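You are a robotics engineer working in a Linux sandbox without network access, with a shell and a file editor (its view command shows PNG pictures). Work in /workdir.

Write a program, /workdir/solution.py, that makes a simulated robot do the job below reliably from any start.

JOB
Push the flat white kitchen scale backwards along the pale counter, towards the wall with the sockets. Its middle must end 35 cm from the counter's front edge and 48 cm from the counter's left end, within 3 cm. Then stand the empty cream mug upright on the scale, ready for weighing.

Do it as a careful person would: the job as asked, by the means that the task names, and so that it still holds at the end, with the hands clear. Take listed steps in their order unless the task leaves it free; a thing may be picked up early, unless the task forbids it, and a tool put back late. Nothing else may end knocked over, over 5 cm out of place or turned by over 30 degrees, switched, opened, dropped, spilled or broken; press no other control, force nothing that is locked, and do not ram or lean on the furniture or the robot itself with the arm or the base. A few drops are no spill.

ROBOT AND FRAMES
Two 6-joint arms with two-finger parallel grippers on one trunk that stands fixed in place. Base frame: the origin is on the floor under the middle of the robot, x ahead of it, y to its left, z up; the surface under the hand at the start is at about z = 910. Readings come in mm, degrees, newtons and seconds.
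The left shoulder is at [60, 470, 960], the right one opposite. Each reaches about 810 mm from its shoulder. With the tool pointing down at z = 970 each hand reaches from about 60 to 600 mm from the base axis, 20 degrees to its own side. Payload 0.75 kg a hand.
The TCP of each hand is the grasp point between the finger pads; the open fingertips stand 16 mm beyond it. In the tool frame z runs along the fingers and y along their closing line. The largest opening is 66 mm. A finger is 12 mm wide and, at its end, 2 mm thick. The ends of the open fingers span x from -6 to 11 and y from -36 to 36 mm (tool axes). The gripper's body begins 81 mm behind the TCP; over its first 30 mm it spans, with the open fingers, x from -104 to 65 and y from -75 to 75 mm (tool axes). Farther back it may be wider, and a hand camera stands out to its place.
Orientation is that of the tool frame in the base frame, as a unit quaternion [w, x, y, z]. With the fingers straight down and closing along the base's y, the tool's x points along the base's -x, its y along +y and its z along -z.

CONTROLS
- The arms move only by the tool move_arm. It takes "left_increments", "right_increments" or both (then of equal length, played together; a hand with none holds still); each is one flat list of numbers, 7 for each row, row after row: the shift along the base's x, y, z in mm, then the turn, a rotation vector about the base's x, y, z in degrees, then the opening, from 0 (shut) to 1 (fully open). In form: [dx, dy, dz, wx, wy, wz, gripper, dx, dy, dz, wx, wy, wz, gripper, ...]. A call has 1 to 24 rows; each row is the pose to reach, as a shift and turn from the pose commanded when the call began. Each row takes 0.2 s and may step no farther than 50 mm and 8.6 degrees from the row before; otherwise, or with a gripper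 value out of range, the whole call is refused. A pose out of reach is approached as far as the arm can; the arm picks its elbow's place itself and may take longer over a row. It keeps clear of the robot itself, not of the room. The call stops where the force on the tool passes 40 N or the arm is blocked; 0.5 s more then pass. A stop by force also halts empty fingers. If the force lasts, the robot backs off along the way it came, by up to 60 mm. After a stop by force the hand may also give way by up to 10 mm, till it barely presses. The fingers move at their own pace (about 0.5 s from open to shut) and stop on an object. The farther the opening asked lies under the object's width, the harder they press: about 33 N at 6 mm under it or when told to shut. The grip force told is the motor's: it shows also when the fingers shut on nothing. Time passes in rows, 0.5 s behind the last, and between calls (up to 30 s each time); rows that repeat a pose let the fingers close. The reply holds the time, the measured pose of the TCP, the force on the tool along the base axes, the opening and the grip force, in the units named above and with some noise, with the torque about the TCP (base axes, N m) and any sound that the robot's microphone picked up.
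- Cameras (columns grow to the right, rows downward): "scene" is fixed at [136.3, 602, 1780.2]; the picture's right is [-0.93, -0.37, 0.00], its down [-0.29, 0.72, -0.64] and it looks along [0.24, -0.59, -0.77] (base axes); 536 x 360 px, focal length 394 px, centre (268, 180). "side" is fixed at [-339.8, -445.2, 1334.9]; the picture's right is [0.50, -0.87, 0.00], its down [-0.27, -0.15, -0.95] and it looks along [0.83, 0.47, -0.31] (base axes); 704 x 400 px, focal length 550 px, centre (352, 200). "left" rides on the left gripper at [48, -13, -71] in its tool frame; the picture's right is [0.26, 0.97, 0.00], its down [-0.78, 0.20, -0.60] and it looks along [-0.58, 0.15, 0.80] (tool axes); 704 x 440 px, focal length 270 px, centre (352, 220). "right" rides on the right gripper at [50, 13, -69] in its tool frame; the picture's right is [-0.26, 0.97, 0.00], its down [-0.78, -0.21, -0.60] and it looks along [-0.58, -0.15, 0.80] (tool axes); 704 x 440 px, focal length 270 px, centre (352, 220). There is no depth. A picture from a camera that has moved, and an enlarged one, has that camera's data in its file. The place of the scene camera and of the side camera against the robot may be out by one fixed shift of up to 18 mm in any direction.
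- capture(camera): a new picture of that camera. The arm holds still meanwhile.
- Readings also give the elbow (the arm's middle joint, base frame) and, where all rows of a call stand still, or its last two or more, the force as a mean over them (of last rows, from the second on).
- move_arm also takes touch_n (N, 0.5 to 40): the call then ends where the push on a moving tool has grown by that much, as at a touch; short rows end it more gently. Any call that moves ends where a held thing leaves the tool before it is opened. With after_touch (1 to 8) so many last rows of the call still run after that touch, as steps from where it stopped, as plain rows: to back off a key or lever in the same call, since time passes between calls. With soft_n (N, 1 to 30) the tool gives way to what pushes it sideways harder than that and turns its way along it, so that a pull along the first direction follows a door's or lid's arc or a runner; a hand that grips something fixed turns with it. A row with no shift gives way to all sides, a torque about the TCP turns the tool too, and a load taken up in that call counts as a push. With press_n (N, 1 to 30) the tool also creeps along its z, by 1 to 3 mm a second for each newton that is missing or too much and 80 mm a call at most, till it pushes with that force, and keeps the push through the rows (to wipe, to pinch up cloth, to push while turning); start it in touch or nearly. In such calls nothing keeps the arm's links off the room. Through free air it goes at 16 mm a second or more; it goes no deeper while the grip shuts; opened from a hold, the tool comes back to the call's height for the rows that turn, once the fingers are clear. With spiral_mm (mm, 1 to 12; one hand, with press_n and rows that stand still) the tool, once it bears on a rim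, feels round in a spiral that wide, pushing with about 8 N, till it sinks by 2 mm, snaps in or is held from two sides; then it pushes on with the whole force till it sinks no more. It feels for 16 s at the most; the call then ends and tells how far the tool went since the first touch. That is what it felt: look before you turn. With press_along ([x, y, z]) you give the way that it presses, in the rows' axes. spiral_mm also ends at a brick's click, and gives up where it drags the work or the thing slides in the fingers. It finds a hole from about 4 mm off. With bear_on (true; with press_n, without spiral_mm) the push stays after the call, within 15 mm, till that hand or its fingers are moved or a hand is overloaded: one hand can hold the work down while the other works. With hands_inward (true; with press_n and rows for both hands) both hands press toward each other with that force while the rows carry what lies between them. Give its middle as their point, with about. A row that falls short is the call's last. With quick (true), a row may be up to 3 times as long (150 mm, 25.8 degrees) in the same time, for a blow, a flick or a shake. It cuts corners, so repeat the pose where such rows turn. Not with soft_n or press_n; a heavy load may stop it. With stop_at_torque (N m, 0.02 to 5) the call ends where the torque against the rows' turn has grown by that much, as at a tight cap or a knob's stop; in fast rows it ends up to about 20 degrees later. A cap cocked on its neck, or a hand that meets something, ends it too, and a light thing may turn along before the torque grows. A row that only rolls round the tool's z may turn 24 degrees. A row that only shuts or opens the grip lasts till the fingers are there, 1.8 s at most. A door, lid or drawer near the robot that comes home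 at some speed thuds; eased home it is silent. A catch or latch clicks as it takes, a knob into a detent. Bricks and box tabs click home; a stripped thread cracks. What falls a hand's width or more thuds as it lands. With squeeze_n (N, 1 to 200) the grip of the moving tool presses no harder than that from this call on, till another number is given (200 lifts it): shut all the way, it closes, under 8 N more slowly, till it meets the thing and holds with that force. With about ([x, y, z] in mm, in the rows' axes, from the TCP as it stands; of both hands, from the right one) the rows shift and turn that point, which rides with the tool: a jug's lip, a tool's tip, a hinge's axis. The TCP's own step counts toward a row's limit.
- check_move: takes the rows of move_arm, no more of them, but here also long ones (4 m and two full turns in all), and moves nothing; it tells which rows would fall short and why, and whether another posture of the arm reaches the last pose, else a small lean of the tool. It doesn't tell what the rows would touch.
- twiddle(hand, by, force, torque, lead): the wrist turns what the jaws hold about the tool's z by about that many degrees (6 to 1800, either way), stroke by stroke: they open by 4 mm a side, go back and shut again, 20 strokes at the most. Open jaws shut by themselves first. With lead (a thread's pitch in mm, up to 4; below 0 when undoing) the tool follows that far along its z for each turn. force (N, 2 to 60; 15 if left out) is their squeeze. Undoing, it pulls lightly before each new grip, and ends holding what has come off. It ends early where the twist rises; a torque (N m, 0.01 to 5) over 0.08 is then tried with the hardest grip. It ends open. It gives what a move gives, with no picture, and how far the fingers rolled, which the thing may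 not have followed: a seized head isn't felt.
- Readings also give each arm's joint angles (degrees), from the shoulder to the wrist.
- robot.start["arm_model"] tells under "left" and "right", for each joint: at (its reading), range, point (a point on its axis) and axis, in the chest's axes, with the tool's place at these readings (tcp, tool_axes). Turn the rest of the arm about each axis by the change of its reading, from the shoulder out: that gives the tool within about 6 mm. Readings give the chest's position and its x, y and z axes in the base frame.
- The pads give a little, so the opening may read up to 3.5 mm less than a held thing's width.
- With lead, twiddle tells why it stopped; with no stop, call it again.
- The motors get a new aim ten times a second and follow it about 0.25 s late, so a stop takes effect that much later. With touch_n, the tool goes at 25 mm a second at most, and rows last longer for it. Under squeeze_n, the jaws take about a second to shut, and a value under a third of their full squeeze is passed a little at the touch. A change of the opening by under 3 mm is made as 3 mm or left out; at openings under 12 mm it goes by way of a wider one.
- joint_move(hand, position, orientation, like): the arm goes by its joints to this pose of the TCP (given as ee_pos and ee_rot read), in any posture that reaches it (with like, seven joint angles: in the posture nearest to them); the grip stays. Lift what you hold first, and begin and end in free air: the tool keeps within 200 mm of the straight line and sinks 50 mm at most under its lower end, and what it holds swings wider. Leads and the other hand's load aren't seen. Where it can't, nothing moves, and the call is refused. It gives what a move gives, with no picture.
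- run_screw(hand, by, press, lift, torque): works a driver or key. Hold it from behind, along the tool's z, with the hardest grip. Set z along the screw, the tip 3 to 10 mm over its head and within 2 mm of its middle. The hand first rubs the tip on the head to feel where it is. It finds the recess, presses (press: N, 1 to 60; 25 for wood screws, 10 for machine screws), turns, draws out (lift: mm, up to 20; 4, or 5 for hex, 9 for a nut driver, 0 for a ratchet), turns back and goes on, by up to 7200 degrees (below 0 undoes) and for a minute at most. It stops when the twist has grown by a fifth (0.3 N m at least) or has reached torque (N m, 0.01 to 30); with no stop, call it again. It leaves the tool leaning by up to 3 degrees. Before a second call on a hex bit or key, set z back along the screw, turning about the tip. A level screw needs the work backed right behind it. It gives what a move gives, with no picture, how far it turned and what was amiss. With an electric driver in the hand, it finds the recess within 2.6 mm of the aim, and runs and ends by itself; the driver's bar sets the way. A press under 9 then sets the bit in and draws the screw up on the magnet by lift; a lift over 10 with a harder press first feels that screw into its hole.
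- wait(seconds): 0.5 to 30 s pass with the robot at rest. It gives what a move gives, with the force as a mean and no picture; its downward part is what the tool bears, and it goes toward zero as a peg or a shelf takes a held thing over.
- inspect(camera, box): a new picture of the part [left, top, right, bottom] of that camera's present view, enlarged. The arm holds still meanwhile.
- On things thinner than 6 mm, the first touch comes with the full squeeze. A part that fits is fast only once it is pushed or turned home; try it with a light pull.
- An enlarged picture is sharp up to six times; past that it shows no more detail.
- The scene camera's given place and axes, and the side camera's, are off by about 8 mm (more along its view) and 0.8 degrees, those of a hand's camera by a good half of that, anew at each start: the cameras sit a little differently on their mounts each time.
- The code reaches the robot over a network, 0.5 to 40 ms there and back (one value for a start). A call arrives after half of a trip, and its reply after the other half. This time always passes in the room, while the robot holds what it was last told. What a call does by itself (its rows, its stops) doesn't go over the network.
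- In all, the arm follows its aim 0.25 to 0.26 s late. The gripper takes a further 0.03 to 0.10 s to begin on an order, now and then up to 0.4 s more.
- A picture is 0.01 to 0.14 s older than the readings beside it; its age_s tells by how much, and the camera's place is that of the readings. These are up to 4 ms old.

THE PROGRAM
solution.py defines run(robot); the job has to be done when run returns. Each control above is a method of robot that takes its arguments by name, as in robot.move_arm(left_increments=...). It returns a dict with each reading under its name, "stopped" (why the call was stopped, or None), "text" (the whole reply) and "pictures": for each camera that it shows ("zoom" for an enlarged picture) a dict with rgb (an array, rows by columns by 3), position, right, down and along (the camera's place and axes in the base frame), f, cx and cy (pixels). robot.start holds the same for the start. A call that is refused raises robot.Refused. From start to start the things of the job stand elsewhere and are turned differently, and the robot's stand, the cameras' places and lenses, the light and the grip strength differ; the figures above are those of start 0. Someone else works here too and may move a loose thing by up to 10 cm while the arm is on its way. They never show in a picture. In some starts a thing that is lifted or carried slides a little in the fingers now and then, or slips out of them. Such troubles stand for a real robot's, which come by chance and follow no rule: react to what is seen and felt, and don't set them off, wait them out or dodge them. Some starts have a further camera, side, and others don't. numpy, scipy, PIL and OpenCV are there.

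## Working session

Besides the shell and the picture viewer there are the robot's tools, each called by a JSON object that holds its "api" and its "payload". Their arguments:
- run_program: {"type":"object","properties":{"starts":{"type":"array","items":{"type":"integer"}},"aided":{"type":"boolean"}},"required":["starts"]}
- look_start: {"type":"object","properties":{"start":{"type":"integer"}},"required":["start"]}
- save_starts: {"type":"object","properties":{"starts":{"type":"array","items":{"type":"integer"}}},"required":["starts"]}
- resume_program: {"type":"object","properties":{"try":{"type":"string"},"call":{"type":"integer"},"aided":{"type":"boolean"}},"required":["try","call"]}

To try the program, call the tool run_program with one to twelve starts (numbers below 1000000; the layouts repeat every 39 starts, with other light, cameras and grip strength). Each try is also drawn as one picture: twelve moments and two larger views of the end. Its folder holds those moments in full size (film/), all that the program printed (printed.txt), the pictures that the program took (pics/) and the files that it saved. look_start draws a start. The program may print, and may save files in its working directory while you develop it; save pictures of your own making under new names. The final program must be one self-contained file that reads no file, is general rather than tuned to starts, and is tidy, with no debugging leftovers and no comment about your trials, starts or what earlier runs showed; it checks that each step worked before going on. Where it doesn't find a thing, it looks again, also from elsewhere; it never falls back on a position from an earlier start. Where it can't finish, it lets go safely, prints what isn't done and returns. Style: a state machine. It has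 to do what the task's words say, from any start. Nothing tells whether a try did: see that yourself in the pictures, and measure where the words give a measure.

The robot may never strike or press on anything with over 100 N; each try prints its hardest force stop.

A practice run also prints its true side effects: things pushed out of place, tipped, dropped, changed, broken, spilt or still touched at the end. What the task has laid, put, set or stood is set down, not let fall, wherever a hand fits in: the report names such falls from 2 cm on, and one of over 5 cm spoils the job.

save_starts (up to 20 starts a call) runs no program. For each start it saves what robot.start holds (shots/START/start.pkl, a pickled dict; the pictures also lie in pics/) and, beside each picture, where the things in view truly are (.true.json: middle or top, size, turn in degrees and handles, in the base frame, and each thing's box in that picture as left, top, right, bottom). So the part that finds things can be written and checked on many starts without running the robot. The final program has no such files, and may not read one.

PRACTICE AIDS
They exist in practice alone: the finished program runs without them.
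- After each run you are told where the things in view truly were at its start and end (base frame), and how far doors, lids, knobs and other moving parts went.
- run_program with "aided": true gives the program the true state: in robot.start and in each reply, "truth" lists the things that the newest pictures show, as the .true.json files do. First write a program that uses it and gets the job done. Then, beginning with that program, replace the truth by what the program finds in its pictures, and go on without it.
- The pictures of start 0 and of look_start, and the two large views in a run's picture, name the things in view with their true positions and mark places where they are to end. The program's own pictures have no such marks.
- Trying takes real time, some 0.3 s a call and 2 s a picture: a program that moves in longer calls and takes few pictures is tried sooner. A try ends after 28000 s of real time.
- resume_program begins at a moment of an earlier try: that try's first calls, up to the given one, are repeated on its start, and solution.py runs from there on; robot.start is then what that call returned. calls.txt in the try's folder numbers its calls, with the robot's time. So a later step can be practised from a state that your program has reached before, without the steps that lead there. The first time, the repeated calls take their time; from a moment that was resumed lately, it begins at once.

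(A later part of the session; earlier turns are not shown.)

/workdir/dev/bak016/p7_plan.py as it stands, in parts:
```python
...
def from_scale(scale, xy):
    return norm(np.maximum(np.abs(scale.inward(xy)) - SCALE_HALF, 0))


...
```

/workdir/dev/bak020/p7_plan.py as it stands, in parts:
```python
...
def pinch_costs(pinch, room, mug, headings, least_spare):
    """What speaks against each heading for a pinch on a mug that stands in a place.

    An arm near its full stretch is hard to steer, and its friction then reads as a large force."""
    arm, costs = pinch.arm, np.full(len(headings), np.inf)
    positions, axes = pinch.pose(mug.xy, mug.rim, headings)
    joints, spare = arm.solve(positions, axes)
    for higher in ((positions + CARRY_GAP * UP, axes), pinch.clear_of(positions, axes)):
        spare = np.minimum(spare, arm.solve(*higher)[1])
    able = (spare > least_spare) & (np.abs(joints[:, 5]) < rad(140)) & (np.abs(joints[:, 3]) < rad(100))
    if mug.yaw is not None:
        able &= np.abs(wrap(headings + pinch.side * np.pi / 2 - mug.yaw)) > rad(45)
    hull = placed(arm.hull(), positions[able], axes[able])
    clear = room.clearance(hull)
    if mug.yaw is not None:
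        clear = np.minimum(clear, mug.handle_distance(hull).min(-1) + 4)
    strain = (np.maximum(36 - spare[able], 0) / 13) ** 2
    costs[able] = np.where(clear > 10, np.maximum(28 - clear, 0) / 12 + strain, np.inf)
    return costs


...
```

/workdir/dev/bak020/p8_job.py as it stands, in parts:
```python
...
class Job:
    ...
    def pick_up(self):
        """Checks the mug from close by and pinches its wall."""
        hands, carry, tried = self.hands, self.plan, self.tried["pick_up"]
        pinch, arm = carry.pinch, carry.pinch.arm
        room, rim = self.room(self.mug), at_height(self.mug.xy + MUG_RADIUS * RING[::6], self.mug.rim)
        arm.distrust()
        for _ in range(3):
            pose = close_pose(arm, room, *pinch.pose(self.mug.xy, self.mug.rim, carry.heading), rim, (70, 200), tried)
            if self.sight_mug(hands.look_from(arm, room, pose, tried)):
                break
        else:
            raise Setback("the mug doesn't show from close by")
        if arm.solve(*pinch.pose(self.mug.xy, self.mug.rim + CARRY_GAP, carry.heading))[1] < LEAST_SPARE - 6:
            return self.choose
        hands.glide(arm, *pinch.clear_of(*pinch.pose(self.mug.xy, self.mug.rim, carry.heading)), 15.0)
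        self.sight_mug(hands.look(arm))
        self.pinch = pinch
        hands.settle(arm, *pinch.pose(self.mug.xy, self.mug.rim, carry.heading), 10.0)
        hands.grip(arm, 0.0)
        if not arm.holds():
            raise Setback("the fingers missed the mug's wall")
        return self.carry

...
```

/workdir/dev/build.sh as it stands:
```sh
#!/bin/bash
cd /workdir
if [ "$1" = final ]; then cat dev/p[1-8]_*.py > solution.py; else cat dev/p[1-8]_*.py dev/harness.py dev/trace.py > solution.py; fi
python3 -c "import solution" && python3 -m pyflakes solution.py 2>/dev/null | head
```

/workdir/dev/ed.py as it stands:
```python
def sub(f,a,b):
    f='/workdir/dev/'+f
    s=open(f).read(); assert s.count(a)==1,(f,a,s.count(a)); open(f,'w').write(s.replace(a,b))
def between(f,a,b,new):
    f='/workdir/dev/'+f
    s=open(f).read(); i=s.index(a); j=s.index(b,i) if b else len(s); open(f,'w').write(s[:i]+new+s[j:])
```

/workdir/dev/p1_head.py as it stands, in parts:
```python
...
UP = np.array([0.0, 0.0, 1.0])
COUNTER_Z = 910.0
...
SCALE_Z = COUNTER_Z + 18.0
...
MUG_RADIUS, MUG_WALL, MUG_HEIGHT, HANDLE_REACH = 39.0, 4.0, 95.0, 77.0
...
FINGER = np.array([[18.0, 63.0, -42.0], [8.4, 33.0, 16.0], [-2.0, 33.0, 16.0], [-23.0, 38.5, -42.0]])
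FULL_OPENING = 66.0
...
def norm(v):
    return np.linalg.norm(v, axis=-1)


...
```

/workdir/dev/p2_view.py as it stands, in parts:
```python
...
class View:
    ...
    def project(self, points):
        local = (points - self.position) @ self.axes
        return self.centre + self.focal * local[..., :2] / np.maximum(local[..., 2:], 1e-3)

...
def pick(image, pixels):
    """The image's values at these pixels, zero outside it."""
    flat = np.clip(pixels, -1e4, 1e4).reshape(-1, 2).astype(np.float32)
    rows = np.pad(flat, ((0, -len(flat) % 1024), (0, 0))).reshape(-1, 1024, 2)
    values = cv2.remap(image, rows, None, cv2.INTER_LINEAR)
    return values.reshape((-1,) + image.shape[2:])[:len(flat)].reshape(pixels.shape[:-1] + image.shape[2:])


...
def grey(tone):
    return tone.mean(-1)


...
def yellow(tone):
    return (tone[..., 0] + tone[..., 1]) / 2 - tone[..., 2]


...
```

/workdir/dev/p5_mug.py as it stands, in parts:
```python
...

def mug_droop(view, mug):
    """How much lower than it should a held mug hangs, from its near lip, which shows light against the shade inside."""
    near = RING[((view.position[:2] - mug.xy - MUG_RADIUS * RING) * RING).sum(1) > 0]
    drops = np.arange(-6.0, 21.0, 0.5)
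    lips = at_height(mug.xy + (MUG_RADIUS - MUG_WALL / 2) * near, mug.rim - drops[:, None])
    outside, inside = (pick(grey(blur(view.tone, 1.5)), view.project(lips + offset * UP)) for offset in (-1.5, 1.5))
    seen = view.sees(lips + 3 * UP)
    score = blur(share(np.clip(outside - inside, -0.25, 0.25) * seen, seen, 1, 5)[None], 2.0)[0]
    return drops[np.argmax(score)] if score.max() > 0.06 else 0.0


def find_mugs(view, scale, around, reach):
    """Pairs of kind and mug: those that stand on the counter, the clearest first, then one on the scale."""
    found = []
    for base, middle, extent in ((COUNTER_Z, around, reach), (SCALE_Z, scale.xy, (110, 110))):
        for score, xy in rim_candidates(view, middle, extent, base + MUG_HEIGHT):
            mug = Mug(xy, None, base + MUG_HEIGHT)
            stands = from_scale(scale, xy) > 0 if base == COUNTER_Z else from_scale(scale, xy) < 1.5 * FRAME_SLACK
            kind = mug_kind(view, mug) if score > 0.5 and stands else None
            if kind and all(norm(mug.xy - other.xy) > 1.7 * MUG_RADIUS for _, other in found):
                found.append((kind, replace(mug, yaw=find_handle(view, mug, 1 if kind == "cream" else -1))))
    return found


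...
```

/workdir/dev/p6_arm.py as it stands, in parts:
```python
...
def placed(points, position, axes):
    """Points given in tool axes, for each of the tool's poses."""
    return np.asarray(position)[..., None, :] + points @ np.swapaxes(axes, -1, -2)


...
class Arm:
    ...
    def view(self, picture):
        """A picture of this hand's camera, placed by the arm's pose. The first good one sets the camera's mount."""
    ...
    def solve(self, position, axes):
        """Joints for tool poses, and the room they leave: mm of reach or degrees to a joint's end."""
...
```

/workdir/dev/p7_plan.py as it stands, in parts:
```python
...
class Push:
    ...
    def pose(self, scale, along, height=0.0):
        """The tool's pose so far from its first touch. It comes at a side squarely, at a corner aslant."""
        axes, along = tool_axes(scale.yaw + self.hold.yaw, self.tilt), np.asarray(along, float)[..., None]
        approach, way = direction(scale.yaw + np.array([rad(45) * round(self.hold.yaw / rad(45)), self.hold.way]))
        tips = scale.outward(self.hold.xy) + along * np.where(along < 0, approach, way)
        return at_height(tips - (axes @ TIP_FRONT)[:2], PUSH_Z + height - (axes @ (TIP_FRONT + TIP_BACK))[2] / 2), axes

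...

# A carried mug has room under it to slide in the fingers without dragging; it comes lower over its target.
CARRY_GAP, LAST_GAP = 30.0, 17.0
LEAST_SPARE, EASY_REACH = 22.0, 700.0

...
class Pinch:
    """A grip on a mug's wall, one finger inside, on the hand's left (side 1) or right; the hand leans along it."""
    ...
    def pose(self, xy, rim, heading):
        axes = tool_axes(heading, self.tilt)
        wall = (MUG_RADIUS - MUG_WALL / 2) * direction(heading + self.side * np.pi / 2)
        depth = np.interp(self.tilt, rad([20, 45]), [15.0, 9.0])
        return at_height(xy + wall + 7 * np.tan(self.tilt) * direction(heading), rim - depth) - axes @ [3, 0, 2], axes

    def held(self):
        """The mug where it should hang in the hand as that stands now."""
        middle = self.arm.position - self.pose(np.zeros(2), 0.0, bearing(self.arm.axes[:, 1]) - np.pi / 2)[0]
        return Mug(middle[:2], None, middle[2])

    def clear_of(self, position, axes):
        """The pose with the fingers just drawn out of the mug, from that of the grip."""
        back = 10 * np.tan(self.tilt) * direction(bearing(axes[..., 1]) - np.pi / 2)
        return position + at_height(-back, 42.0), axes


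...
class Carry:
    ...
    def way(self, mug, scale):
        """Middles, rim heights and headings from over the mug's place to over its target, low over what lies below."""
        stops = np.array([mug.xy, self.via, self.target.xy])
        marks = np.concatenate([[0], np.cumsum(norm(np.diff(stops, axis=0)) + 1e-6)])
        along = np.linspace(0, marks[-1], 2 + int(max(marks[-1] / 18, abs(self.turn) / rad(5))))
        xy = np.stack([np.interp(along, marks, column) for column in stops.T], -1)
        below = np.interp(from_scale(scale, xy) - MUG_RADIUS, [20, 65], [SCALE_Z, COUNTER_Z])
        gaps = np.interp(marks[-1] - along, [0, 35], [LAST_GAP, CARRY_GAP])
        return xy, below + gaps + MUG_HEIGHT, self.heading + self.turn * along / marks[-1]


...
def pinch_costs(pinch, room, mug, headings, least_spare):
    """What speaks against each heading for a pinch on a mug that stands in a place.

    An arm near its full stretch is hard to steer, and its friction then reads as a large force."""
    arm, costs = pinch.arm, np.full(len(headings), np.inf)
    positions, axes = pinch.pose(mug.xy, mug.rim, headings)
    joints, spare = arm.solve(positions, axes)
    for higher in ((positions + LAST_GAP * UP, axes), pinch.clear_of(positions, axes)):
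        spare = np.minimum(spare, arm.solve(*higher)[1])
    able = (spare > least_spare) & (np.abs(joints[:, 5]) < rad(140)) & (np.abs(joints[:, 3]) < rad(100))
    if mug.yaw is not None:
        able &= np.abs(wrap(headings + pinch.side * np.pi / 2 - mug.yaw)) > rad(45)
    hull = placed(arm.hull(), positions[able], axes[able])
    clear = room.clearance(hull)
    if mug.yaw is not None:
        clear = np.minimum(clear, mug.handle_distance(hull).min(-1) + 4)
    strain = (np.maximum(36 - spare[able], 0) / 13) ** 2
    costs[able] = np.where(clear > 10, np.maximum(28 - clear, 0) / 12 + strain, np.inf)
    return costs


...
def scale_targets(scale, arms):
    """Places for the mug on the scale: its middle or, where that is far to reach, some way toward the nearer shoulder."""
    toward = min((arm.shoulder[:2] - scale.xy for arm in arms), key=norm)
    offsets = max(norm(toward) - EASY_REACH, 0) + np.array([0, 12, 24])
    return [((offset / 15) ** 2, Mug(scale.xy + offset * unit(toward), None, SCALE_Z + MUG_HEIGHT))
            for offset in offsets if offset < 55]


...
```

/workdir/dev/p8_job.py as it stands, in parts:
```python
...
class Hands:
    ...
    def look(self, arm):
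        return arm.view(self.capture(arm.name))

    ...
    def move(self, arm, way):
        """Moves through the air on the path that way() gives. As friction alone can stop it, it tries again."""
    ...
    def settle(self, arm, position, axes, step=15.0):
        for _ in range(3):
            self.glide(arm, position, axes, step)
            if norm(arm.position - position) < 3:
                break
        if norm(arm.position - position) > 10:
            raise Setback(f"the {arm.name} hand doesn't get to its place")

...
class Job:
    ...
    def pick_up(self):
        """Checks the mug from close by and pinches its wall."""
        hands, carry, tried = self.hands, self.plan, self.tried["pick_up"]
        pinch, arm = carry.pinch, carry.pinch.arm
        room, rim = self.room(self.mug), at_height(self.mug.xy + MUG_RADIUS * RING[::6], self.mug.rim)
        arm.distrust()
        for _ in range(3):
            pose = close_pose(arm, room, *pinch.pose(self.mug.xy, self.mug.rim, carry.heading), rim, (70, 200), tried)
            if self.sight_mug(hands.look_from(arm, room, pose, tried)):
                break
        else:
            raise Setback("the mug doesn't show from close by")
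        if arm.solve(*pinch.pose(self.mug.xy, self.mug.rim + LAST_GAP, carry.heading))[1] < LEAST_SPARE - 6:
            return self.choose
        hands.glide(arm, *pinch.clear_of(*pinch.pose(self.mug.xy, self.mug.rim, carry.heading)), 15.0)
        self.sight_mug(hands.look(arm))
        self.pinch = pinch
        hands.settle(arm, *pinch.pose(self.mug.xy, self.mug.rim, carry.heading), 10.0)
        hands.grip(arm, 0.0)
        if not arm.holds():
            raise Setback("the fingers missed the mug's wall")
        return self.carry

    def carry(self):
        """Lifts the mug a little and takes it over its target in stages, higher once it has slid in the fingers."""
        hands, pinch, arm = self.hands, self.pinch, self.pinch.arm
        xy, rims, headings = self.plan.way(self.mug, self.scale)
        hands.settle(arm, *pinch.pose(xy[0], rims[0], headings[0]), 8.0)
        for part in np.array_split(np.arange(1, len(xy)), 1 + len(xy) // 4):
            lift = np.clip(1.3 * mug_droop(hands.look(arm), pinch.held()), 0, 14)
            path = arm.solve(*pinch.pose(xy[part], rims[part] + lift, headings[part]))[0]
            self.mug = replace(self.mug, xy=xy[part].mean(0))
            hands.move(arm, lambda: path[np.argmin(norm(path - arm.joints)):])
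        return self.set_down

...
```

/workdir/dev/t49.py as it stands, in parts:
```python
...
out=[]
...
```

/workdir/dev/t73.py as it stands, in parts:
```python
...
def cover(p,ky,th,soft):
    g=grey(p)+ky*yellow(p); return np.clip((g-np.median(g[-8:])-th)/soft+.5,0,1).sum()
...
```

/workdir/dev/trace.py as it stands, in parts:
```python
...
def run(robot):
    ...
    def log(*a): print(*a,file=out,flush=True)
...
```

```bash
cd /workdir && cat > /tmp/e1.py <<'EOF'
import sys; sys.path.insert(0,'/workdir/dev')
from ed import *
between('p5_mug.py','def mug_droop','def find_mugs','')
sub('p7_plan.py','''# A carried mug has room under it to slide in the fingers without dragging; it comes lower over its target.
CARRY_GAP, LAST_GAP = 30.0, 17.0
''','''# The mug is carried low, so that it stays upright if it slips out.
CARRY_GAP = 17.0
''')
between('p7_plan.py','    def held(self):','    def clear_of','''    def cover(self, view):
        """How many mm of the dark inner finger the light mug hides; it gets less as the mug slides down."""
        root, tip = FINGER[:2] + [0, (self.arm.width - FULL_OPENING) / 2, 0]
        edge = tip + np.arange(52)[:, None] * (root - tip) / (tip - root)[2]
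        lines = (edge + np.linspace(0.25, 0.55, 4)[:, None, None] * (tip - edge) * [0, 1, 0]) * [1, -self.side, 1]
        tones = pick(view.tone, view.project(placed(lines, self.arm.position, self.arm.axes))).mean(0)
        light = grey(tones) + yellow(tones)
        return np.clip((light - np.median(light[-8:])) / 0.3 - 0.5, 0, 1).sum()

''')
sub('p7_plan.py','''        below = np.interp(from_scale(scale, xy) - MUG_RADIUS, [20, 65], [SCALE_Z, COUNTER_Z])
        gaps = np.interp(marks[-1] - along, [0, 35], [LAST_GAP, CARRY_GAP])
        return xy, below + gaps + MUG_HEIGHT,''','''        below = np.interp(from_scale(scale, xy) - MUG_RADIUS, [20, 55], [SCALE_Z, COUNTER_Z])
        return xy, below + CARRY_GAP + MUG_HEIGHT,''')
sub('p7_plan.py','positions + LAST_GAP * UP','positions + CARRY_GAP * UP')
sub('p7_plan.py','''"""Places for the mug on the scale: its middle or, where that is far to reach, some way toward the nearer shoulder."""''','''"""Places for the mug on the scale: its middle or, where that is far to reach, some way toward a shoulder."""''')
sub('p8_job.py','self.mug.rim + LAST_GAP','self.mug.rim + CARRY_GAP')
between('p8_job.py','        hands.settle(arm, *pinch.pose(xy[0], rims[0], headings[0]), 8.0)','        return self.set_down','''        cover = pinch.cover(hands.look(arm))
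        hands.settle(arm, *pinch.pose(xy[0], rims[0], headings[0]), 8.0)
        for part in (slice(first, first + 3) for first in range(0, len(xy) - 1, 2)):
            lift = np.clip(cover - pinch.cover(hands.look(arm)) - 3, 0, 18)
            path = arm.solve(*pinch.pose(xy[part], rims[part] + lift, headings[part]))[0]
            self.mug = replace(self.mug, xy=xy[part].mean(0))
            hands.move(arm, lambda: path[np.argmin(norm(path - arm.joints)):])
''')
EOF
python3 /tmp/e1.py && cat dev/trace.py dev/harness.py && dev/build.sh
```

```text
_run=run
def run(robot):
    for c in ('left','right','scene'):
        if c not in robot.start.setdefault('pictures',{}): robot.start['pictures'][c]=robot.capture(camera=c)['pictures'][c]
    spy=Spy(robot); job=Job(spy); T=spy.truth; out=open('trace.txt','w')
    def log(*a): print(*a,file=out,flush=True)
    def ncall(): return sum(n not in('mark','start') for n,_,_ in spy.log)
    def clock(): return [r['clock'] for _,_,r in spy.log if 'clock' in r][-1]
    def truth():
        s=''
        if 'kitchen scale' in T:
            S=true_scale(T); s+=f' |TS{S.xy}{np.degrees(S.yaw):.0f}'
            if job.scale is not None: s+=f' d{job.scale.xy-S.xy}{np.degrees(wrap(job.scale.yaw-S.yaw)):.1f}'
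        if 'cream' in T:
            M=true_mug(T['cream']); s+=f' TM{M.xy} z{T["cream"]["foot_top_z"][0]} t{T["cream"]["tilt"]}'
            if job.mug is not None: s+=f' d{job.mug.xy-M.xy}{None if job.mug.yaw is None else round(np.degrees(wrap(job.mug.yaw-M.yaw)))}'
        return s
    now=['']
    def wrap_state(n):
        f=getattr(job,n)
        def g(*a):
            now[0]=n; extra=''
            p=job.plan
            if n=='push': extra=f' {p.arm.name} hold{np.degrees(p.hold.yaw):.0f} tilt{np.degrees(p.tilt):.0f} len{p.length:.0f} top{int(p.on_top)} {type(p).__name__}'
            if n=='pick_up': extra=f' {p.pinch.arm.name} s{p.pinch.side} t{np.degrees(p.pinch.tilt):.0f} h{np.degrees(p.heading):.0f} turn{np.degrees(p.turn):.0f} to{p.target.xy}{p.target.rim}'
            if n=='choose': extra=f' miss{job.goal-job.scale.xy} others{[m.xy for m in job.other_mugs]} lit{len(job.litter)}'
            log(f'#{ncall()} {clock():.0f}s {n.upper()}{extra}{truth()}')
            try: return f(*a)
            except Exception as e: log('  !!',repr(e)); raise
        g.__name__=n; setattr(job,n,g)
    for n in STATES:
        if hasattr(job,n): wrap_state(n)
    h=job.hands; cap=h.capture; play=h.play
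    def capture(camera):
        spy.mark(now[0],errors={a.name:(a.shift.copy(),a.twist.copy()) for a in h.arms}); p=cap(camera); log(f'  #{ncall()} pic {camera}{truth()}'); return p
    h.capture=capture
    def play_(arm,path):
        ok=play(arm,path); P=arm.pose(path[-1])[0]; r=spy.log[-1][2]
        if not ok or now[0] in VERBOSE or norm(arm.position-P)>15: log(f'  #{ncall()} mv {arm.name[0]} at{arm.position} err{arm.position-P} F{np.array(r[arm.name+"_force"])} w{arm.width}',f'BIG sag{np.degrees(arm.sag)}' if norm(arm.position-P)>15 else '','' if ok else 'STOP '+r['stopped'][:70])
        return ok
    h.play=play_
    for a in h.arms:
        def tr(view,a=a,f=a.trust):
            P=a.position.copy(); A=a.axes.copy(); f(view); log(f'    trust {a.name[0]} dP{a.position-P} dA{np.degrees(rotation_vector(a.axes@A.T))} tw{np.degrees(rotation_vector(a.twist))} tcp{a.position-a.reading[0]} cal{a.calibrated}')
        a.trust=tr
    global scale_drift
    drift_=scale_drift
    def scale_drift(*a):
        d=drift_(*a); log('    drift',d); return d
    try: job.run()
    except Exception: log(traceback.format_exc()); print('CRASH',traceback.format_exc()[-400:])
    finally:
        log(f'#{ncall()} {clock():.0f}s END{truth()}'); spy.save()
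STATES='search survey find_mug choose push feel_height shove drag pick_up carry set_down recover right_mug'.split()
VERBOSE=('push','feel_height','shove','drag','pick_up','carry','set_down')


# ======== development only
import pickle, traceback, time
np.set_printoptions(precision=1,suppress=True,linewidth=200)
def note_truth(truth,r):
    T=r.get('truth') or []
    m=sorted([t for t in T if t['name']=='mug'],key=lambda t:t['centre'][1])
    for t in T: truth[t['name']]=t
    if len(m)==2 and 'blue' not in truth: truth['blue']=m[1]
    if 'blue' in truth and m:
        d=[norm(np.array(t['centre'])-truth['blue']['centre']) for t in m]
        for t,e in zip(m,d):
            truth['blue' if (e==min(d) and (len(m)==2 or e<15)) else 'cream']=t
    elif m: truth['cream']=m[0]
def true_mug(t): return Mug(np.array(t['centre'][:2])-19*direction(rad(t['yaw'])),rad(t['yaw']),t['centre'][2]+47.5)
def true_scale(T): return Place(np.array(T['kitchen scale']['centre'][:2]),rad(T['kitchen scale']['yaw']+90))
def true_corner(T): return np.array([280,T['tea counter worktop']['top'][1]+750])
class Spy:
    def __init__(s,robot): s._r=robot; s.start=robot.start; s.Refused=robot.Refused; s.log=[('start',{},robot.start)]; s.truth={}; note_truth(s.truth,robot.start)
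    def __getattr__(s,n):
        f=getattr(s._r,n)
        def g(**k):
            r=f(**k); s.log.append((n,k,r)); note_truth(s.truth,r); return r
        return g
    def mark(s,tag,**k): s.log.append(('mark',dict(tag=tag,**k),{}))
    def save(s): pickle.dump(s.log,open('log.pkl','wb'))
```

```bash
cd /workdir && python3 - <<'EOF'
import sys; sys.path.insert(0,'/workdir/dev')
from ed import *
sub('trace.py','''    try: job.run()''','''    cover_=Pinch.cover
    def cover(self,view):
        c=cover_(self,view); M=T.get('cream'); log(f'    cover {c:.0f}',*( [f"hang {self.arm.reading[0][2]-M['centre'][2]:.0f} z {M['foot_top_z'][0]} t{M['tilt']}"] if M else [])); return c
    Pinch.cover=cover
    try: job.run()''')
EOF
dev/build.sh; cat dev/sum.sh
```

```text
#!/bin/bash
for d in runs/$1_*; do echo -n "${d#*start}: "; grep -E "^#.*(PUSH|PICK_UP|END)|STOP|!!" $d/trace.txt | sed -E 's/^#[0-9]+ [0-9]+s //; s/END.*/./; s/\|.*//; s/.*STOP.*/STOP/; s/PUSH (.)[a-z]+ hold/\1/; s/ tilt/t/; s/ len/L/; s/ top0//; s/ top1/^/; s/PICK_UP (.)[a-z]+ s.?. (t[0-9]+).*/[\1 \2]/; s/ *!! Setback\(.(.*).\)/<\1>/' | tr '\n' ' ' | tr -s ' '; echo; done
```

{"api": "run_program", "payload": {"starts": [22,40,46,52,80,85,86,92,95,56], "aided": true}}

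```text
start 22: the program ran to its end; ended at 162 s after 119 calls; force stops 0; side effects: none; picture: runs/028_start22/film.png
truly, at the start (base frame, mm): kitchen scale middle [422.0, 79.0, 919.0], turned -90.0 degrees; tea counter worktop top [629.0, -50.0, 910.0], turned -90.0 degrees; mug middle [529.0, 386.0, 957.0], turned -5.0 degrees; mug middle [480.0, 529.0, 957.0], turned 90.0 degrees; dial middle [430.0, -270.0, 958.0], turned to 0.0 degrees (shut 0.0, open 355.0); induction plate heat dial middle [479.0, -610.0, 947.0], turned to 210.0 degrees (shut 210.0, open 0.0); kitchen timer middle [430.0, -270.0, 927.0], turned -90.0 degrees; kitchen scale tare button middle [336.0, 24.0, 929.0], slid to -0.0 (shut 0.0, open 2.0); kettle switch middle [623.0, 483.0, 948.0], turned to 0.0 degrees (shut 0.0, open 14.0); top tea counter drawer middle [566.0, 388.0, 787.0], slid to 0.0 (shut 0.0, open 475.0); induction plate middle [655.0, -530.0, 942.0], turned -90.0 degrees
truly, at the end (base frame, mm): kitchen scale middle [673.0, 219.0, 919.0], turned -94.0 degrees; tea counter worktop top [629.0, -50.0, 910.0], turned -90.0 degrees; mug middle [689.0, 213.0, 975.0], turned 8.0 degrees; mug middle [480.0, 529.0, 957.0], turned 90.0 degrees; dial middle [430.0, -270.0, 958.0], turned to 0.0 degrees (shut 0.0, open 355.0); induction plate heat dial middle [479.0, -610.0, 947.0], turned to 210.0 degrees (shut 210.0, open 0.0); kitchen timer middle [430.0, -270.0, 927.0], turned -90.0 degrees; kettle switch middle [623.0, 483.0, 948.0], turned to 0.0 degrees (shut 0.0, open 14.0); induction plate middle [655.0, -530.0, 942.0], turned -90.0 degrees
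truly, parts that move: dial turns from 0 (shut) to 355 (open) degrees: 0 at the start, 0 to 0 on the way, 0 at the end; induction plate heat dial turns from 210 (shut) to 0 (open) degrees: 210 at the start, 210 to 210 on the way, 210 at the end; kitchen scale tare button slides from 0 (shut) to 2 (open) mm: -0 at the start, -0 to -0 on the way, -0 at the end; kettle switch turns from 0 (shut) to 14 (open) degrees: 0 at the start, 0 to 0 on the way, 0 at the end; top tea counter drawer slides from 0 (shut) to 475 (open) mm: 0 at the start, 0 to 0 on the way, 0 at the end; kettle lid turns from 0 (shut) to 82 (open) degrees: -0 at the start, -0 to -0 on the way, -0 at the end; electric cooking pot heat dial turns from 210 (shut) to 0 (open) degrees: 210 at the start, 210 to 210 on the way, 210 at the end; left tea counter cupboard door turns from 0 (shut) to 94 (open) degrees: 0 at the start, 0 to 0 on the way, 0 at the end
Done.

start 40: the program ran to its end; ended at 317 s after 209 calls; force stops 1, the hardest at 40 N; side effects: none; picture: runs/028_start40/film.png
truly, at the start (base frame, mm): kitchen scale middle [443.0, -26.0, 919.0], turned -90.0 degrees; tea counter worktop top [579.0, -400.0, 910.0], turned -90.0 degrees; mug middle [397.0, 129.0, 957.0], turned -165.0 degrees; kitchen scale tare button middle [357.0, -81.0, 929.0], slid to -0.0 (shut 0.0, open 2.0); mug middle [500.0, 268.0, 957.0], turned 90.0 degrees; teaspoon middle [370.0, -450.0, 917.0], turned 90.0 degrees; kettle switch middle [573.0, 133.0, 948.0], turned to 0.0 degrees (shut 0.0, open 14.0); electric cooking pot heat dial middle [553.0, -460.0, 962.0], turned to 210.0 degrees (shut 210.0, open 0.0); top tea counter drawer middle [516.0, 38.0, 787.0], slid to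 0.0 (shut 0.0, open 475.0); kettle lid middle [670.0, 185.0, 1125.0], turned to -0.0 degrees (shut 0.0, open 82.0); kettle middle [670.0, 157.0, 1024.0], turned -90.0 degrees
truly, at the end (base frame, mm): kitchen scale middle [626.0, -123.0, 919.0], turned -88.0 degrees; tea counter worktop top [579.0, -400.0, 910.0], turned -90.0 degrees; mug middle [629.0, -119.0, 975.0], turned -161.0 degrees; dial middle [380.0, -620.0, 958.0], turned to 0.0 degrees (shut 0.0, open 355.0); teaspoon middle [370.0, -450.0, 917.0], turned 90.0 degrees; kitchen timer middle [380.0, -620.0, 927.0], turned -90.0 degrees; electric cooking pot heat dial middle [553.0, -460.0, 962.0], turned to 210.0 degrees (shut 210.0, open 0.0); mug middle [500.0, 268.0, 957.0], turned 90.0 degrees; electric cooking pot lid middle [683.0, -460.0, 1125.0], turned -90.0 degrees; electric cooking pot middle [683.0, -460.0, 1005.0], turned -90.0 degrees
truly, parts that move: kitchen scale tare button slides from 0 (shut) to 2 (open) mm: -0 at the start, -0 to -0 on the way, -0 at the end; kettle switch turns from 0 (shut) to 14 (open) degrees: 0 at the start, 0 to 0 on the way, 0 at the end; electric cooking pot heat dial turns from 210 (shut) to 0 (open) degrees: 210 at the start, 210 to 210 on the way, 210 at the end; top tea counter drawer slides from 0 (shut) to 475 (open) mm: 0 at the start, 0 to 0 on the way, 0 at the end; kettle lid turns from 0 (shut) to 82 (open) degrees: -0 at the start, -0 to -0 on the way, -0 at the end; dial turns from 0 (shut) to 355 (open) degrees: 0 at the start, 0 to 0 on the way, 0 at the end; second tea counter drawer slides from 0 (shut) to 475 (open) mm: 0 at the start, 0 to 0 on the way, 0 at the end
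Done.

start 46: the program ran to its end; ended at 191 s after 130 calls; force stops 0; side effects: none; picture: runs/028_start46/film.png
truly, at the start (base frame, mm): kitchen scale middle [425.0, -230.0, 919.0], turned -90.0 degrees; tea counter worktop top [579.0, -400.0, 910.0], turned -90.0 degrees; mug middle [337.0, 61.0, 957.0], turned -69.0 degrees; kitchen scale tare button middle [339.0, -285.0, 929.0], slid to -0.0 (shut 0.0, open 2.0); teaspoon middle [370.0, -450.0, 917.0], turned 90.0 degrees; electric cooking pot heat dial middle [553.0, -460.0, 962.0], turned to 210.0 degrees (shut 210.0, open 0.0); mug middle [356.0, 268.0, 957.0], turned 90.0 degrees; dial middle [380.0, -620.0, 958.0], turned to 0.0 degrees (shut 0.0, open 355.0); kitchen timer middle [380.0, -620.0, 927.0], turned -90.0 degrees; electric cooking pot lid middle [683.0, -460.0, 1125.0], turned -90.0 degrees; kettle switch middle [573.0, 133.0, 948.0], turned to 0.0 degrees (shut 0.0, open 14.0); electric cooking pot middle [683.0, -460.0, 1005.0], turned -90.0 degrees; top tea counter drawer middle [516.0, 38.0, 787.0], slid to 0.0 (shut 0.0, open 475.0); kettle lid middle [671.0, 185.0, 1125.0], turned to -0.0 degrees (shut 0.0, open 82.0); kettle middle [670.0, 157.0, 1024.0], turned -90.0 degrees
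truly, at the end (base frame, mm): kitchen scale middle [616.0, -133.0, 919.0], turned -92.0 degrees; tea counter worktop top [579.0, -400.0, 910.0], turned -90.0 degrees; mug middle [624.0, -148.0, 975.0], turned -55.0 degrees; dial middle [380.0, -620.0, 958.0], turned to 0.0 degrees (shut 0.0, open 355.0); teaspoon middle [370.0, -450.0, 917.0], turned 90.0 degrees; kitchen timer middle [380.0, -620.0, 927.0], turned -90.0 degrees; mug middle [356.0, 268.0, 957.0], turned 90.0 degrees; electric cooking pot heat dial middle [553.0, -460.0, 962.0], turned to 210.0 degrees (shut 210.0, open 0.0); electric cooking pot lid middle [683.0, -460.0, 1125.0], turned -90.0 degrees; electric cooking pot middle [683.0, -460.0, 1005.0], turned -90.0 degrees
truly, parts that move: kitchen scale tare button slides from 0 (shut) to 2 (open) mm: -0 at the start, -0 to -0 on the way, -0 at the end; electric cooking pot heat dial turns from 210 (shut) to 0 (open) degrees: 210 at the start, 210 to 210 on the way, 210 at the end; dial turns from 0 (shut) to 355 (open) degrees: 0 at the start, 0 to 0 on the way, 0 at the end; kettle switch turns from 0 (shut) to 14 (open) degrees: 0 at the start, 0 to 0 on the way, 0 at the end; top tea counter drawer slides from 0 (shut) to 475 (open) mm: 0 at the start, 0 to 0 on the way, 0 at the end; kettle lid turns from 0 (shut) to 82 (open) degrees: -0 at the start, -0 to -0 on the way, -0 at the end; second tea counter drawer slides from 0 (shut) to 475 (open) mm: 0 at the start, 0 to 0 on the way, 0 at the end; left tea counter cupboard door turns from 0 (shut) to 94 (open) degrees: 0 at the start, 0 to 0 on the way, 0 at the end
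Done.

start 52: the program ran to its end; ended at 267 s after 187 calls; force stops 0; side effects: none; picture: runs/028_start52/film.png
truly, at the start (base frame, mm): kitchen scale middle [439.0, -67.0, 919.0], turned -90.0 degrees; tea counter worktop top [579.0, -400.0, 910.0], turned -90.0 degrees; mug middle [438.0, 90.0, 957.0], turned -165.0 degrees; kitchen scale tare button middle [353.0, -122.0, 929.0], slid to -0.0 (shut 0.0, open 2.0); mug middle [521.0, 268.0, 957.0], turned 90.0 degrees; kettle switch middle [573.0, 133.0, 948.0], turned to 0.0 degrees (shut 0.0, open 14.0); teaspoon middle [370.0, -450.0, 917.0], turned 90.0 degrees; top tea counter drawer middle [516.0, 38.0, 787.0], slid to 0.0 (shut 0.0, open 475.0); kettle lid middle [671.0, 185.0, 1125.0], turned to -0.0 degrees (shut 0.0, open 82.0); kettle middle [670.0, 157.0, 1024.0], turned -90.0 degrees; kettle base middle [670.0, 188.0, 921.0], turned -90.0 degrees
truly, at the end (base frame, mm): kitchen scale middle [628.0, -118.0, 919.0], turned -89.0 degrees; tea counter worktop top [579.0, -400.0, 910.0], turned -90.0 degrees; mug middle [608.0, -128.0, 975.0], turned -165.0 degrees; teaspoon middle [370.0, -450.0, 917.0], turned 90.0 degrees; dial middle [380.0, -620.0, 958.0], turned to 0.0 degrees (shut 0.0, open 355.0); kitchen timer middle [380.0, -620.0, 927.0], turned -90.0 degrees; electric cooking pot heat dial middle [553.0, -460.0, 962.0], turned to 210.0 degrees (shut 210.0, open 0.0); mug middle [521.0, 268.0, 957.0], turned 90.0 degrees; electric cooking pot lid middle [683.0, -460.0, 1125.0], turned -90.0 degrees; electric cooking pot middle [683.0, -460.0, 1005.0], turned -90.0 degrees
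truly, parts that move: kitchen scale tare button slides from 0 (shut) to 2 (open) mm: -0 at the start, -0 to -0 on the way, -0 at the end; kettle switch turns from 0 (shut) to 14 (open) degrees: 0 at the start, 0 to 0 on the way, 0 at the end; top tea counter drawer slides from 0 (shut) to 475 (open) mm: 0 at the start, 0 to 0 on the way, 0 at the end; kettle lid turns from 0 (shut) to 82 (open) degrees: -0 at the start, -0 to -0 on the way, -0 at the end; dial turns from 0 (shut) to 355 (open) degrees: 0 at the start, 0 to 0 on the way, 0 at the end; electric cooking pot heat dial turns from 210 (shut) to 0 (open) degrees: 210 at the start, 210 to 210 on the way, 210 at the end; second tea counter drawer slides from 0 (shut) to 475 (open) mm: 0 at the start, 0 to 0 on the way, 0 at the end
Done.

start 80: the program ran to its end; ended at 231 s after 158 calls; force stops 0; side effects: none; picture: runs/028_start80/film.png
truly, at the start (base frame, mm): kitchen scale middle [416.0, -60.0, 919.0], turned -90.0 degrees; tea counter worktop top [579.0, -400.0, 910.0], turned -90.0 degrees; mug middle [431.0, 131.0, 957.0], turned -21.0 degrees; kitchen scale tare button middle [330.0, -115.0, 929.0], slid to -0.0 (shut 0.0, open 2.0); mug middle [481.0, 268.0, 957.0], turned 90.0 degrees; teaspoon middle [370.0, -450.0, 917.0], turned 90.0 degrees; kettle switch middle [573.0, 133.0, 948.0], turned to 0.0 degrees (shut 0.0, open 14.0); top tea counter drawer middle [516.0, 38.0, 787.0], slid to 0.0 (shut 0.0, open 475.0); kettle lid middle [671.0, 185.0, 1125.0], turned to -0.0 degrees (shut 0.0, open 82.0); electric cooking pot heat dial middle [553.0, -460.0, 962.0], turned to 210.0 degrees (shut 210.0, open 0.0); kettle middle [670.0, 157.0, 1024.0],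 turned -90.0 degrees; kettle base middle [670.0, 188.0, 921.0], turned -90.0 degrees
truly, at the end (base frame, mm): kitchen scale middle [625.0, -130.0, 919.0], turned -93.0 degrees; tea counter worktop top [579.0, -400.0, 910.0], turned -90.0 degrees; mug middle [641.0, -140.0, 975.0], turned -17.0 degrees; dial middle [380.0, -620.0, 958.0], turned to 0.0 degrees (shut 0.0, open 355.0); teaspoon middle [370.0, -450.0, 917.0], turned 90.0 degrees; kitchen timer middle [380.0, -620.0, 927.0], turned -90.0 degrees; electric cooking pot heat dial middle [553.0, -460.0, 962.0], turned to 210.0 degrees (shut 210.0, open 0.0); mug middle [481.0, 268.0, 957.0], turned 90.0 degrees; electric cooking pot lid middle [683.0, -460.0, 1125.0], turned -90.0 degrees; electric cooking pot middle [683.0, -460.0, 1005.0], turned -90.0 degrees
truly, parts that move: kitchen scale tare button slides from 0 (shut) to 2 (open) mm: -0 at the start, -0 to -0 on the way, -0 at the end; kettle switch turns from 0 (shut) to 14 (open) degrees: 0 at the start, 0 to 0 on the way, 0 at the end; top tea counter drawer slides from 0 (shut) to 475 (open) mm: 0 at the start, 0 to 0 on the way, 0 at the end; kettle lid turns from 0 (shut) to 82 (open) degrees: -0 at the start, -0 to -0 on the way, -0 at the end; electric cooking pot heat dial turns from 210 (shut) to 0 (open) degrees: 210 at the start, 210 to 210 on the way, 210 at the end; dial turns from 0 (shut) to 355 (open) degrees: 0 at the start, 0 to 0 on the way, 0 at the end; second tea counter drawer slides from 0 (shut) to 475 (open) mm: 0 at the start, 0 to 0 on the way, 0 at the end
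feel_height: the scale isn't before the fingers
Done.

start 85: the program ran to its end; ended at 200 s after 153 calls; force stops 0; side effects: none; picture: runs/028_start85/film.png
truly, at the start (base frame, mm): kitchen scale middle [425.0, -230.0, 919.0], turned -90.0 degrees; tea counter worktop top [579.0, -400.0, 910.0], turned -90.0 degrees; mug middle [337.0, 61.0, 957.0], turned -69.0 degrees; kitchen scale tare button middle [339.0, -285.0, 929.0], slid to -0.0 (shut 0.0, open 2.0); teaspoon middle [370.0, -450.0, 917.0], turned 90.0 degrees; mug middle [356.0, 268.0, 957.0], turned 90.0 degrees; electric cooking pot heat dial middle [553.0, -460.0, 962.0], turned to 210.0 degrees (shut 210.0, open 0.0); dial middle [380.0, -620.0, 958.0], turned to 0.0 degrees (shut 0.0, open 355.0); kettle switch middle [573.0, 133.0, 948.0], turned to 0.0 degrees (shut 0.0, open 14.0); kitchen timer middle [380.0, -620.0, 927.0], turned -90.0 degrees; electric cooking pot lid middle [683.0, -460.0, 1125.0], turned -90.0 degrees; electric cooking pot middle [683.0, -460.0, 1005.0], turned -90.0 degrees; top tea counter drawer middle [516.0, 38.0, 787.0], slid to 0.0 (shut 0.0, open 475.0); kettle lid middle [671.0, 185.0, 1125.0], turned to -0.0 degrees (shut 0.0, open 82.0); kettle middle [670.0, 157.0, 1024.0], turned -90.0 degrees
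truly, at the end (base frame, mm): kitchen scale middle [627.0, -138.0, 919.0], turned -92.0 degrees; tea counter worktop top [579.0, -400.0, 910.0], turned -90.0 degrees; mug middle [636.0, -148.0, 975.0], turned -54.0 degrees; dial middle [380.0, -620.0, 958.0], turned to 0.0 degrees (shut 0.0, open 355.0); teaspoon middle [370.0, -450.0, 917.0], turned 90.0 degrees; kitchen timer middle [380.0, -620.0, 927.0], turned -90.0 degrees; mug middle [356.0, 268.0, 957.0], turned 90.0 degrees; electric cooking pot heat dial middle [553.0, -460.0, 962.0], turned to 210.0 degrees (shut 210.0, open 0.0); electric cooking pot lid middle [683.0, -460.0, 1125.0], turned -90.0 degrees; electric cooking pot middle [683.0, -460.0, 1005.0], turned -90.0 degrees
truly, parts that move: kitchen scale tare button slides from 0 (shut) to 2 (open) mm: -0 at the start, -0 to -0 on the way, -0 at the end; electric cooking pot heat dial turns from 210 (shut) to 0 (open) degrees: 210 at the start, 210 to 210 on the way, 210 at the end; dial turns from 0 (shut) to 355 (open) degrees: 0 at the start, 0 to 0 on the way, 0 at the end; kettle switch turns from 0 (shut) to 14 (open) degrees: 0 at the start, 0 to 0 on the way, 0 at the end; top tea counter drawer slides from 0 (shut) to 475 (open) mm: 0 at the start, 0 to 0 on the way, 0 at the end; kettle lid turns from 0 (shut) to 82 (open) degrees: -0 at the start, -0 to -0 on the way, -0 at the end; second tea counter drawer slides from 0 (shut) to 475 (open) mm: 0 at the start, 0 to 0 on the way, 0 at the end
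Done.

start 86: the program ran to its end; ended at 233 s after 162 calls; force stops 0; side effects: none; picture: runs/028_start86/film.png
truly, at the start (base frame, mm): kitchen scale middle [370.0, -79.0, 919.0], turned -90.0 degrees; tea counter worktop top [579.0, -400.0, 910.0], turned -90.0 degrees; mug middle [474.0, 132.0, 957.0], turned 148.0 degrees; kitchen scale tare button middle [284.0, -134.0, 929.0], slid to -0.0 (shut 0.0, open 2.0); mug middle [430.0, 296.0, 957.0], turned 90.0 degrees; kettle switch middle [573.0, 133.0, 948.0], turned to 0.0 degrees (shut 0.0, open 14.0); teaspoon middle [370.0, -450.0, 917.0], turned 90.0 degrees; top tea counter drawer middle [516.0, 38.0, 787.0], slid to 0.0 (shut 0.0, open 475.0); kettle lid middle [670.0, 185.0, 1125.0], turned to -0.0 degrees (shut 0.0, open 82.0); kettle middle [670.0, 157.0, 1024.0], turned -90.0 degrees; kettle base middle [670.0, 188.0, 921.0], turned -90.0 degrees
truly, at the end (base frame, mm): kitchen scale middle [626.0, -127.0, 919.0], turned -89.0 degrees; tea counter worktop top [579.0, -400.0, 910.0], turned -90.0 degrees; mug middle [618.0, -120.0, 975.0], turned 112.0 degrees; dial middle [380.0, -620.0, 958.0], turned to 0.0 degrees (shut 0.0, open 355.0); teaspoon middle [370.0, -450.0, 917.0], turned 90.0 degrees; kitchen timer middle [380.0, -620.0, 927.0], turned -90.0 degrees; mug middle [430.0, 296.0, 957.0], turned 90.0 degrees; electric cooking pot heat dial middle [553.0, -460.0, 962.0], turned to 210.0 degrees (shut 210.0, open 0.0); electric cooking pot lid middle [683.0, -460.0, 1125.0], turned -90.0 degrees; electric cooking pot middle [683.0, -460.0, 1005.0], turned -90.0 degrees
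truly, parts that move: kitchen scale tare button slides from 0 (shut) to 2 (open) mm: -0 at the start, -0 to -0 on the way, -0 at the end; kettle switch turns from 0 (shut) to 14 (open) degrees: 0 at the start, 0 to 0 on the way, 0 at the end; top tea counter drawer slides from 0 (shut) to 475 (open) mm: 0 at the start, 0 to 0 on the way, 0 at the end; kettle lid turns from 0 (shut) to 82 (open) degrees: -0 at the start, -0 to -0 on the way, -0 at the end; dial turns from 0 (shut) to 355 (open) degrees: 0 at the start, 0 to 0 on the way, 0 at the end; electric cooking pot heat dial turns from 210 (shut) to 0 (open) degrees: 210 at the start, 210 to 210 on the way, 210 at the end; second tea counter drawer slides from 0 (shut) to 475 (open) mm: 0 at the start, 0 to 0 on the way, 0 at the end
Done.

start 92: the program ran to its end; ended at 212 s after 142 calls; force stops 0; side effects: none; picture: runs/028_start92/film.png
truly, at the start (base frame, mm): kitchen scale middle [366.0, 29.0, 919.0], turned -90.0 degrees; tea counter worktop top [579.0, -200.0, 910.0], turned -90.0 degrees; mug middle [343.0, 203.0, 957.0], turned -180.0 degrees; kitchen scale tare button middle [280.0, -26.0, 929.0], slid to -0.0 (shut 0.0, open 2.0); mug middle [430.0, 370.0, 957.0], turned 90.0 degrees; teaspoon middle [370.0, -250.0, 917.0], turned 90.0 degrees; kettle switch middle [573.0, 333.0, 948.0], turned to 0.0 degrees (shut 0.0, open 14.0); electric cooking pot heat dial middle [553.0, -260.0, 962.0], turned to 210.0 degrees (shut 210.0, open 0.0); top tea counter drawer middle [516.0, 238.0, 787.0], slid to 0.0 (shut 0.0, open 475.0); dial middle [380.0, -420.0, 958.0], turned to 0.0 degrees (shut 0.0, open 355.0); kitchen timer middle [380.0, -420.0, 927.0],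 turned -90.0 degrees; kettle lid middle [670.0, 385.0, 1125.0], turned to -0.0 degrees (shut 0.0, open 82.0); kettle middle [670.0, 357.0, 1024.0], turned -90.0 degrees; electric cooking pot lid middle [683.0, -260.0, 1125.0], turned -90.0 degrees
truly, at the end (base frame, mm): kitchen scale middle [625.0, 70.0, 919.0], turned -88.0 degrees; tea counter worktop top [579.0, -200.0, 910.0], turned -90.0 degrees; mug middle [635.0, 47.0, 975.0], turned -83.0 degrees; dial middle [380.0, -420.0, 958.0], turned to 0.0 degrees (shut 0.0, open 355.0); kitchen timer middle [380.0, -420.0, 927.0], turned -90.0 degrees; mug middle [430.0, 370.0, 957.0], turned 90.0 degrees; teaspoon middle [370.0, -250.0, 917.0], turned 90.0 degrees; induction plate heat dial middle [429.0, -760.0, 947.0], turned to 210.0 degrees (shut 210.0, open 0.0); kettle switch middle [573.0, 333.0, 948.0], turned to 0.0 degrees (shut 0.0, open 14.0); electric cooking pot heat dial middle [553.0, -260.0, 962.0], turned to 210.0 degrees (shut 210.0, open 0.0); kettle lid middle [670.0, 385.0, 1125.0], turned to -0.0 degrees (shut 0.0, open 82.0); induction plate middle [605.0, -680.0, 942.0], turned -90.0 degrees; kettle middle [670.0, 357.0, 1024.0], turned -90.0 degrees
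truly, parts that move: kitchen scale tare button slides from 0 (shut) to 2 (open) mm: -0 at the start, -0 to -0 on the way, -0 at the end; kettle switch turns from 0 (shut) to 14 (open) degrees: 0 at the start, 0 to 0 on the way, 0 at the end; electric cooking pot heat dial turns from 210 (shut) to 0 (open) degrees: 210 at the start, 210 to 210 on the way, 210 at the end; top tea counter drawer slides from 0 (shut) to 475 (open) mm: 0 at the start, 0 to 0 on the way, 0 at the end; dial turns from 0 (shut) to 355 (open) degrees: 0 at the start, 0 to 0 on the way, 0 at the end; kettle lid turns from 0 (shut) to 82 (open) degrees: -0 at the start, -0 to -0 on the way, -0 at the end; induction plate heat dial turns from 210 (shut) to 0 (open) degrees: 210 at the start, 210 to 210 on the way, 210 at the end; second tea counter drawer slides from 0 (shut) to 475 (open) mm: 0 at the start, 0 to 0 on the way, 0 at the end
feel_height: the scale isn't before the fingers
Done.

start 95: the program ran to its end; ended at 189 s after 116 calls; force stops 0; side effects: none; picture: runs/028_start95/film.png
truly, at the start (base frame, mm): kitchen scale middle [559.0, 47.0, 919.0], turned -90.0 degrees; tea counter worktop top [579.0, -200.0, 910.0], turned -90.0 degrees; mug middle [318.0, 221.0, 957.0], turned -30.0 degrees; teaspoon middle [370.0, -250.0, 917.0], turned 90.0 degrees; kitchen scale tare button middle [473.0, -8.0, 929.0], slid to -0.0 (shut 0.0, open 2.0); mug middle [478.0, 468.0, 957.0], turned 90.0 degrees; kettle switch middle [573.0, 333.0, 948.0], turned to 0.0 degrees (shut 0.0, open 14.0); electric cooking pot heat dial middle [553.0, -260.0, 962.0], turned to 210.0 degrees (shut 210.0, open 0.0); kettle lid middle [671.0, 385.0, 1125.0], turned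 to -0.0 degrees (shut 0.0, open 82.0); top tea counter drawer middle [516.0, 238.0, 787.0], slid to 0.0 (shut 0.0, open 475.0); kettle middle [670.0, 357.0, 1024.0], turned -90.0 degrees; dial middle [380.0, -420.0, 958.0], turned to 0.0 degrees (shut 0.0, open 355.0); kitchen timer middle [380.0, -420.0, 927.0], turned -90.0 degrees; kettle base middle [670.0, 388.0, 921.0], turned -90.0 degrees; electric cooking pot lid middle [683.0, -260.0, 1125.0], turned -90.0 degrees
truly, at the end (base frame, mm): kitchen scale middle [632.0, 67.0, 919.0], turned -91.0 degrees; tea counter worktop top [579.0, -200.0, 910.0], turned -90.0 degrees; mug middle [652.0, 71.0, 975.0], turned 0.0 degrees; dial middle [380.0, -420.0, 958.0], turned to 0.0 degrees (shut 0.0, open 355.0); kitchen timer middle [380.0, -420.0, 927.0], turned -90.0 degrees; mug middle [478.0, 468.0, 957.0], turned 90.0 degrees; teaspoon middle [370.0, -250.0, 917.0], turned 90.0 degrees; induction plate heat dial middle [429.0, -760.0, 947.0], turned to 210.0 degrees (shut 210.0, open 0.0); kettle switch middle [573.0, 333.0, 948.0], turned to 0.0 degrees (shut 0.0, open 14.0); kettle lid middle [671.0, 385.0, 1125.0], turned to -0.0 degrees (shut 0.0, open 82.0); electric cooking pot heat dial middle [553.0, -260.0, 962.0], turned to 210.0 degrees (shut 210.0, open 0.0); induction plate middle [605.0, -680.0, 942.0], turned -90.0 degrees; kettle middle [670.0, 357.0, 1024.0], turned -90.0 degrees
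truly, parts that move: kitchen scale tare button slides from 0 (shut) to 2 (open) mm: -0 at the start, -0 to -0 on the way, -0 at the end; kettle switch turns from 0 (shut) to 14 (open) degrees: 0 at the start, 0 to 0 on the way, 0 at the end; electric cooking pot heat dial turns from 210 (shut) to 0 (open) degrees: 210 at the start, 210 to 210 on the way, 210 at the end; kettle lid turns from 0 (shut) to 82 (open) degrees: -0 at the start, -0 to -0 on the way, -0 at the end; top tea counter drawer slides from 0 (shut) to 475 (open) mm: 0 at the start, 0 to 0 on the way, 0 at the end; dial turns from 0 (shut) to 355 (open) degrees: 0 at the start, 0 to 0 on the way, 0 at the end; induction plate heat dial turns from 210 (shut) to 0 (open) degrees: 210 at the start, 210 to 210 on the way, 210 at the end; second tea counter drawer slides from 0 (shut) to 475 (open) mm: 0 at the start, 0 to 0 on the way, 0 at the end
carry: the mug slipped out
Done.

start 56: the program ran to its end; ended at 204 s after 127 calls; force stops 0; side effects: none; picture: runs/028_start56/film.png
truly, at the start (base frame, mm): kitchen scale middle [559.0, 47.0, 919.0], turned -90.0 degrees; tea counter worktop top [579.0, -200.0, 910.0], turned -90.0 degrees; mug middle [318.0, 221.0, 957.0], turned -30.0 degrees; induction plate heat dial middle [429.0, -760.0, 947.0], turned to 210.0 degrees (shut 210.0, open 0.0); dial middle [380.0, -420.0, 958.0], turned to 0.0 degrees (shut 0.0, open 355.0); induction plate middle [605.0, -680.0, 942.0], turned -90.0 degrees; kitchen timer middle [380.0, -420.0, 927.0], turned -90.0 degrees; kettle switch middle [573.0, 333.0, 948.0], turned to 0.0 degrees (shut 0.0, open 14.0); mug middle [478.0, 468.0, 957.0], turned 90.0 degrees; top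 tea counter drawer middle [516.0, 238.0, 787.0], slid to 0.0 (shut 0.0, open 475.0); kettle lid middle [671.0, 385.0, 1125.0], turned to -0.0 degrees (shut 0.0, open 82.0); kettle middle [670.0, 357.0, 1024.0], turned -90.0 degrees
truly, at the end (base frame, mm): kitchen scale middle [634.0, 68.0, 919.0], turned -91.0 degrees; tea counter worktop top [579.0, -200.0, 910.0], turned -90.0 degrees; mug middle [641.0, 71.0, 975.0], turned -61.0 degrees; dial middle [380.0, -420.0, 958.0], turned to 0.0 degrees (shut 0.0, open 355.0); kitchen timer middle [380.0, -420.0, 927.0], turned -90.0 degrees; mug middle [478.0, 468.0, 957.0], turned 90.0 degrees; teaspoon middle [370.0, -250.0, 917.0], turned 90.0 degrees; induction plate heat dial middle [429.0, -760.0, 947.0], turned to 210.0 degrees (shut 210.0, open 0.0); kettle switch middle [573.0, 333.0, 948.0], turned to 0.0 degrees (shut 0.0, open 14.0); electric cooking pot heat dial middle [553.0, -260.0, 962.0], turned to 210.0 degrees (shut 210.0, open 0.0); kettle lid middle [671.0, 385.0, 1125.0], turned to -0.0 degrees (shut 0.0, open 82.0); induction plate middle [605.0, -680.0, 942.0], turned -90.0 degrees; kettle middle [670.0, 357.0, 1024.0], turned -90.0 degrees
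truly, parts that move: induction plate heat dial turns from 210 (shut) to 0 (open) degrees: 210 at the start, 210 to 210 on the way, 210 at the end; dial turns from 0 (shut) to 355 (open) degrees: 0 at the start, 0 to 0 on the way, 0 at the end; kettle switch turns from 0 (shut) to 14 (open) degrees: 0 at the start, 0 to 0 on the way, 0 at the end; top tea counter drawer slides from 0 (shut) to 475 (open) mm: 0 at the start, 0 to 0 on the way, 0 at the end; kettle lid turns from 0 (shut) to 82 (open) degrees: -0 at the start, -0 to -0 on the way, -0 at the end; electric cooking pot heat dial turns from 210 (shut) to 0 (open) degrees: 210 at the start, 210 to 210 on the way, 210 at the end; kitchen scale tare button slides from 0 (shut) to 2 (open) mm: -0 at the start, -0 to -0 on the way, -0 at the end; second tea counter drawer slides from 0 (shut) to 475 (open) mm: 0 at the start, 0 to 0 on the way, 0 at the end
shove: the scale isn't before the fingers
pick_up: the fingers missed the mug's wall
Done.
```

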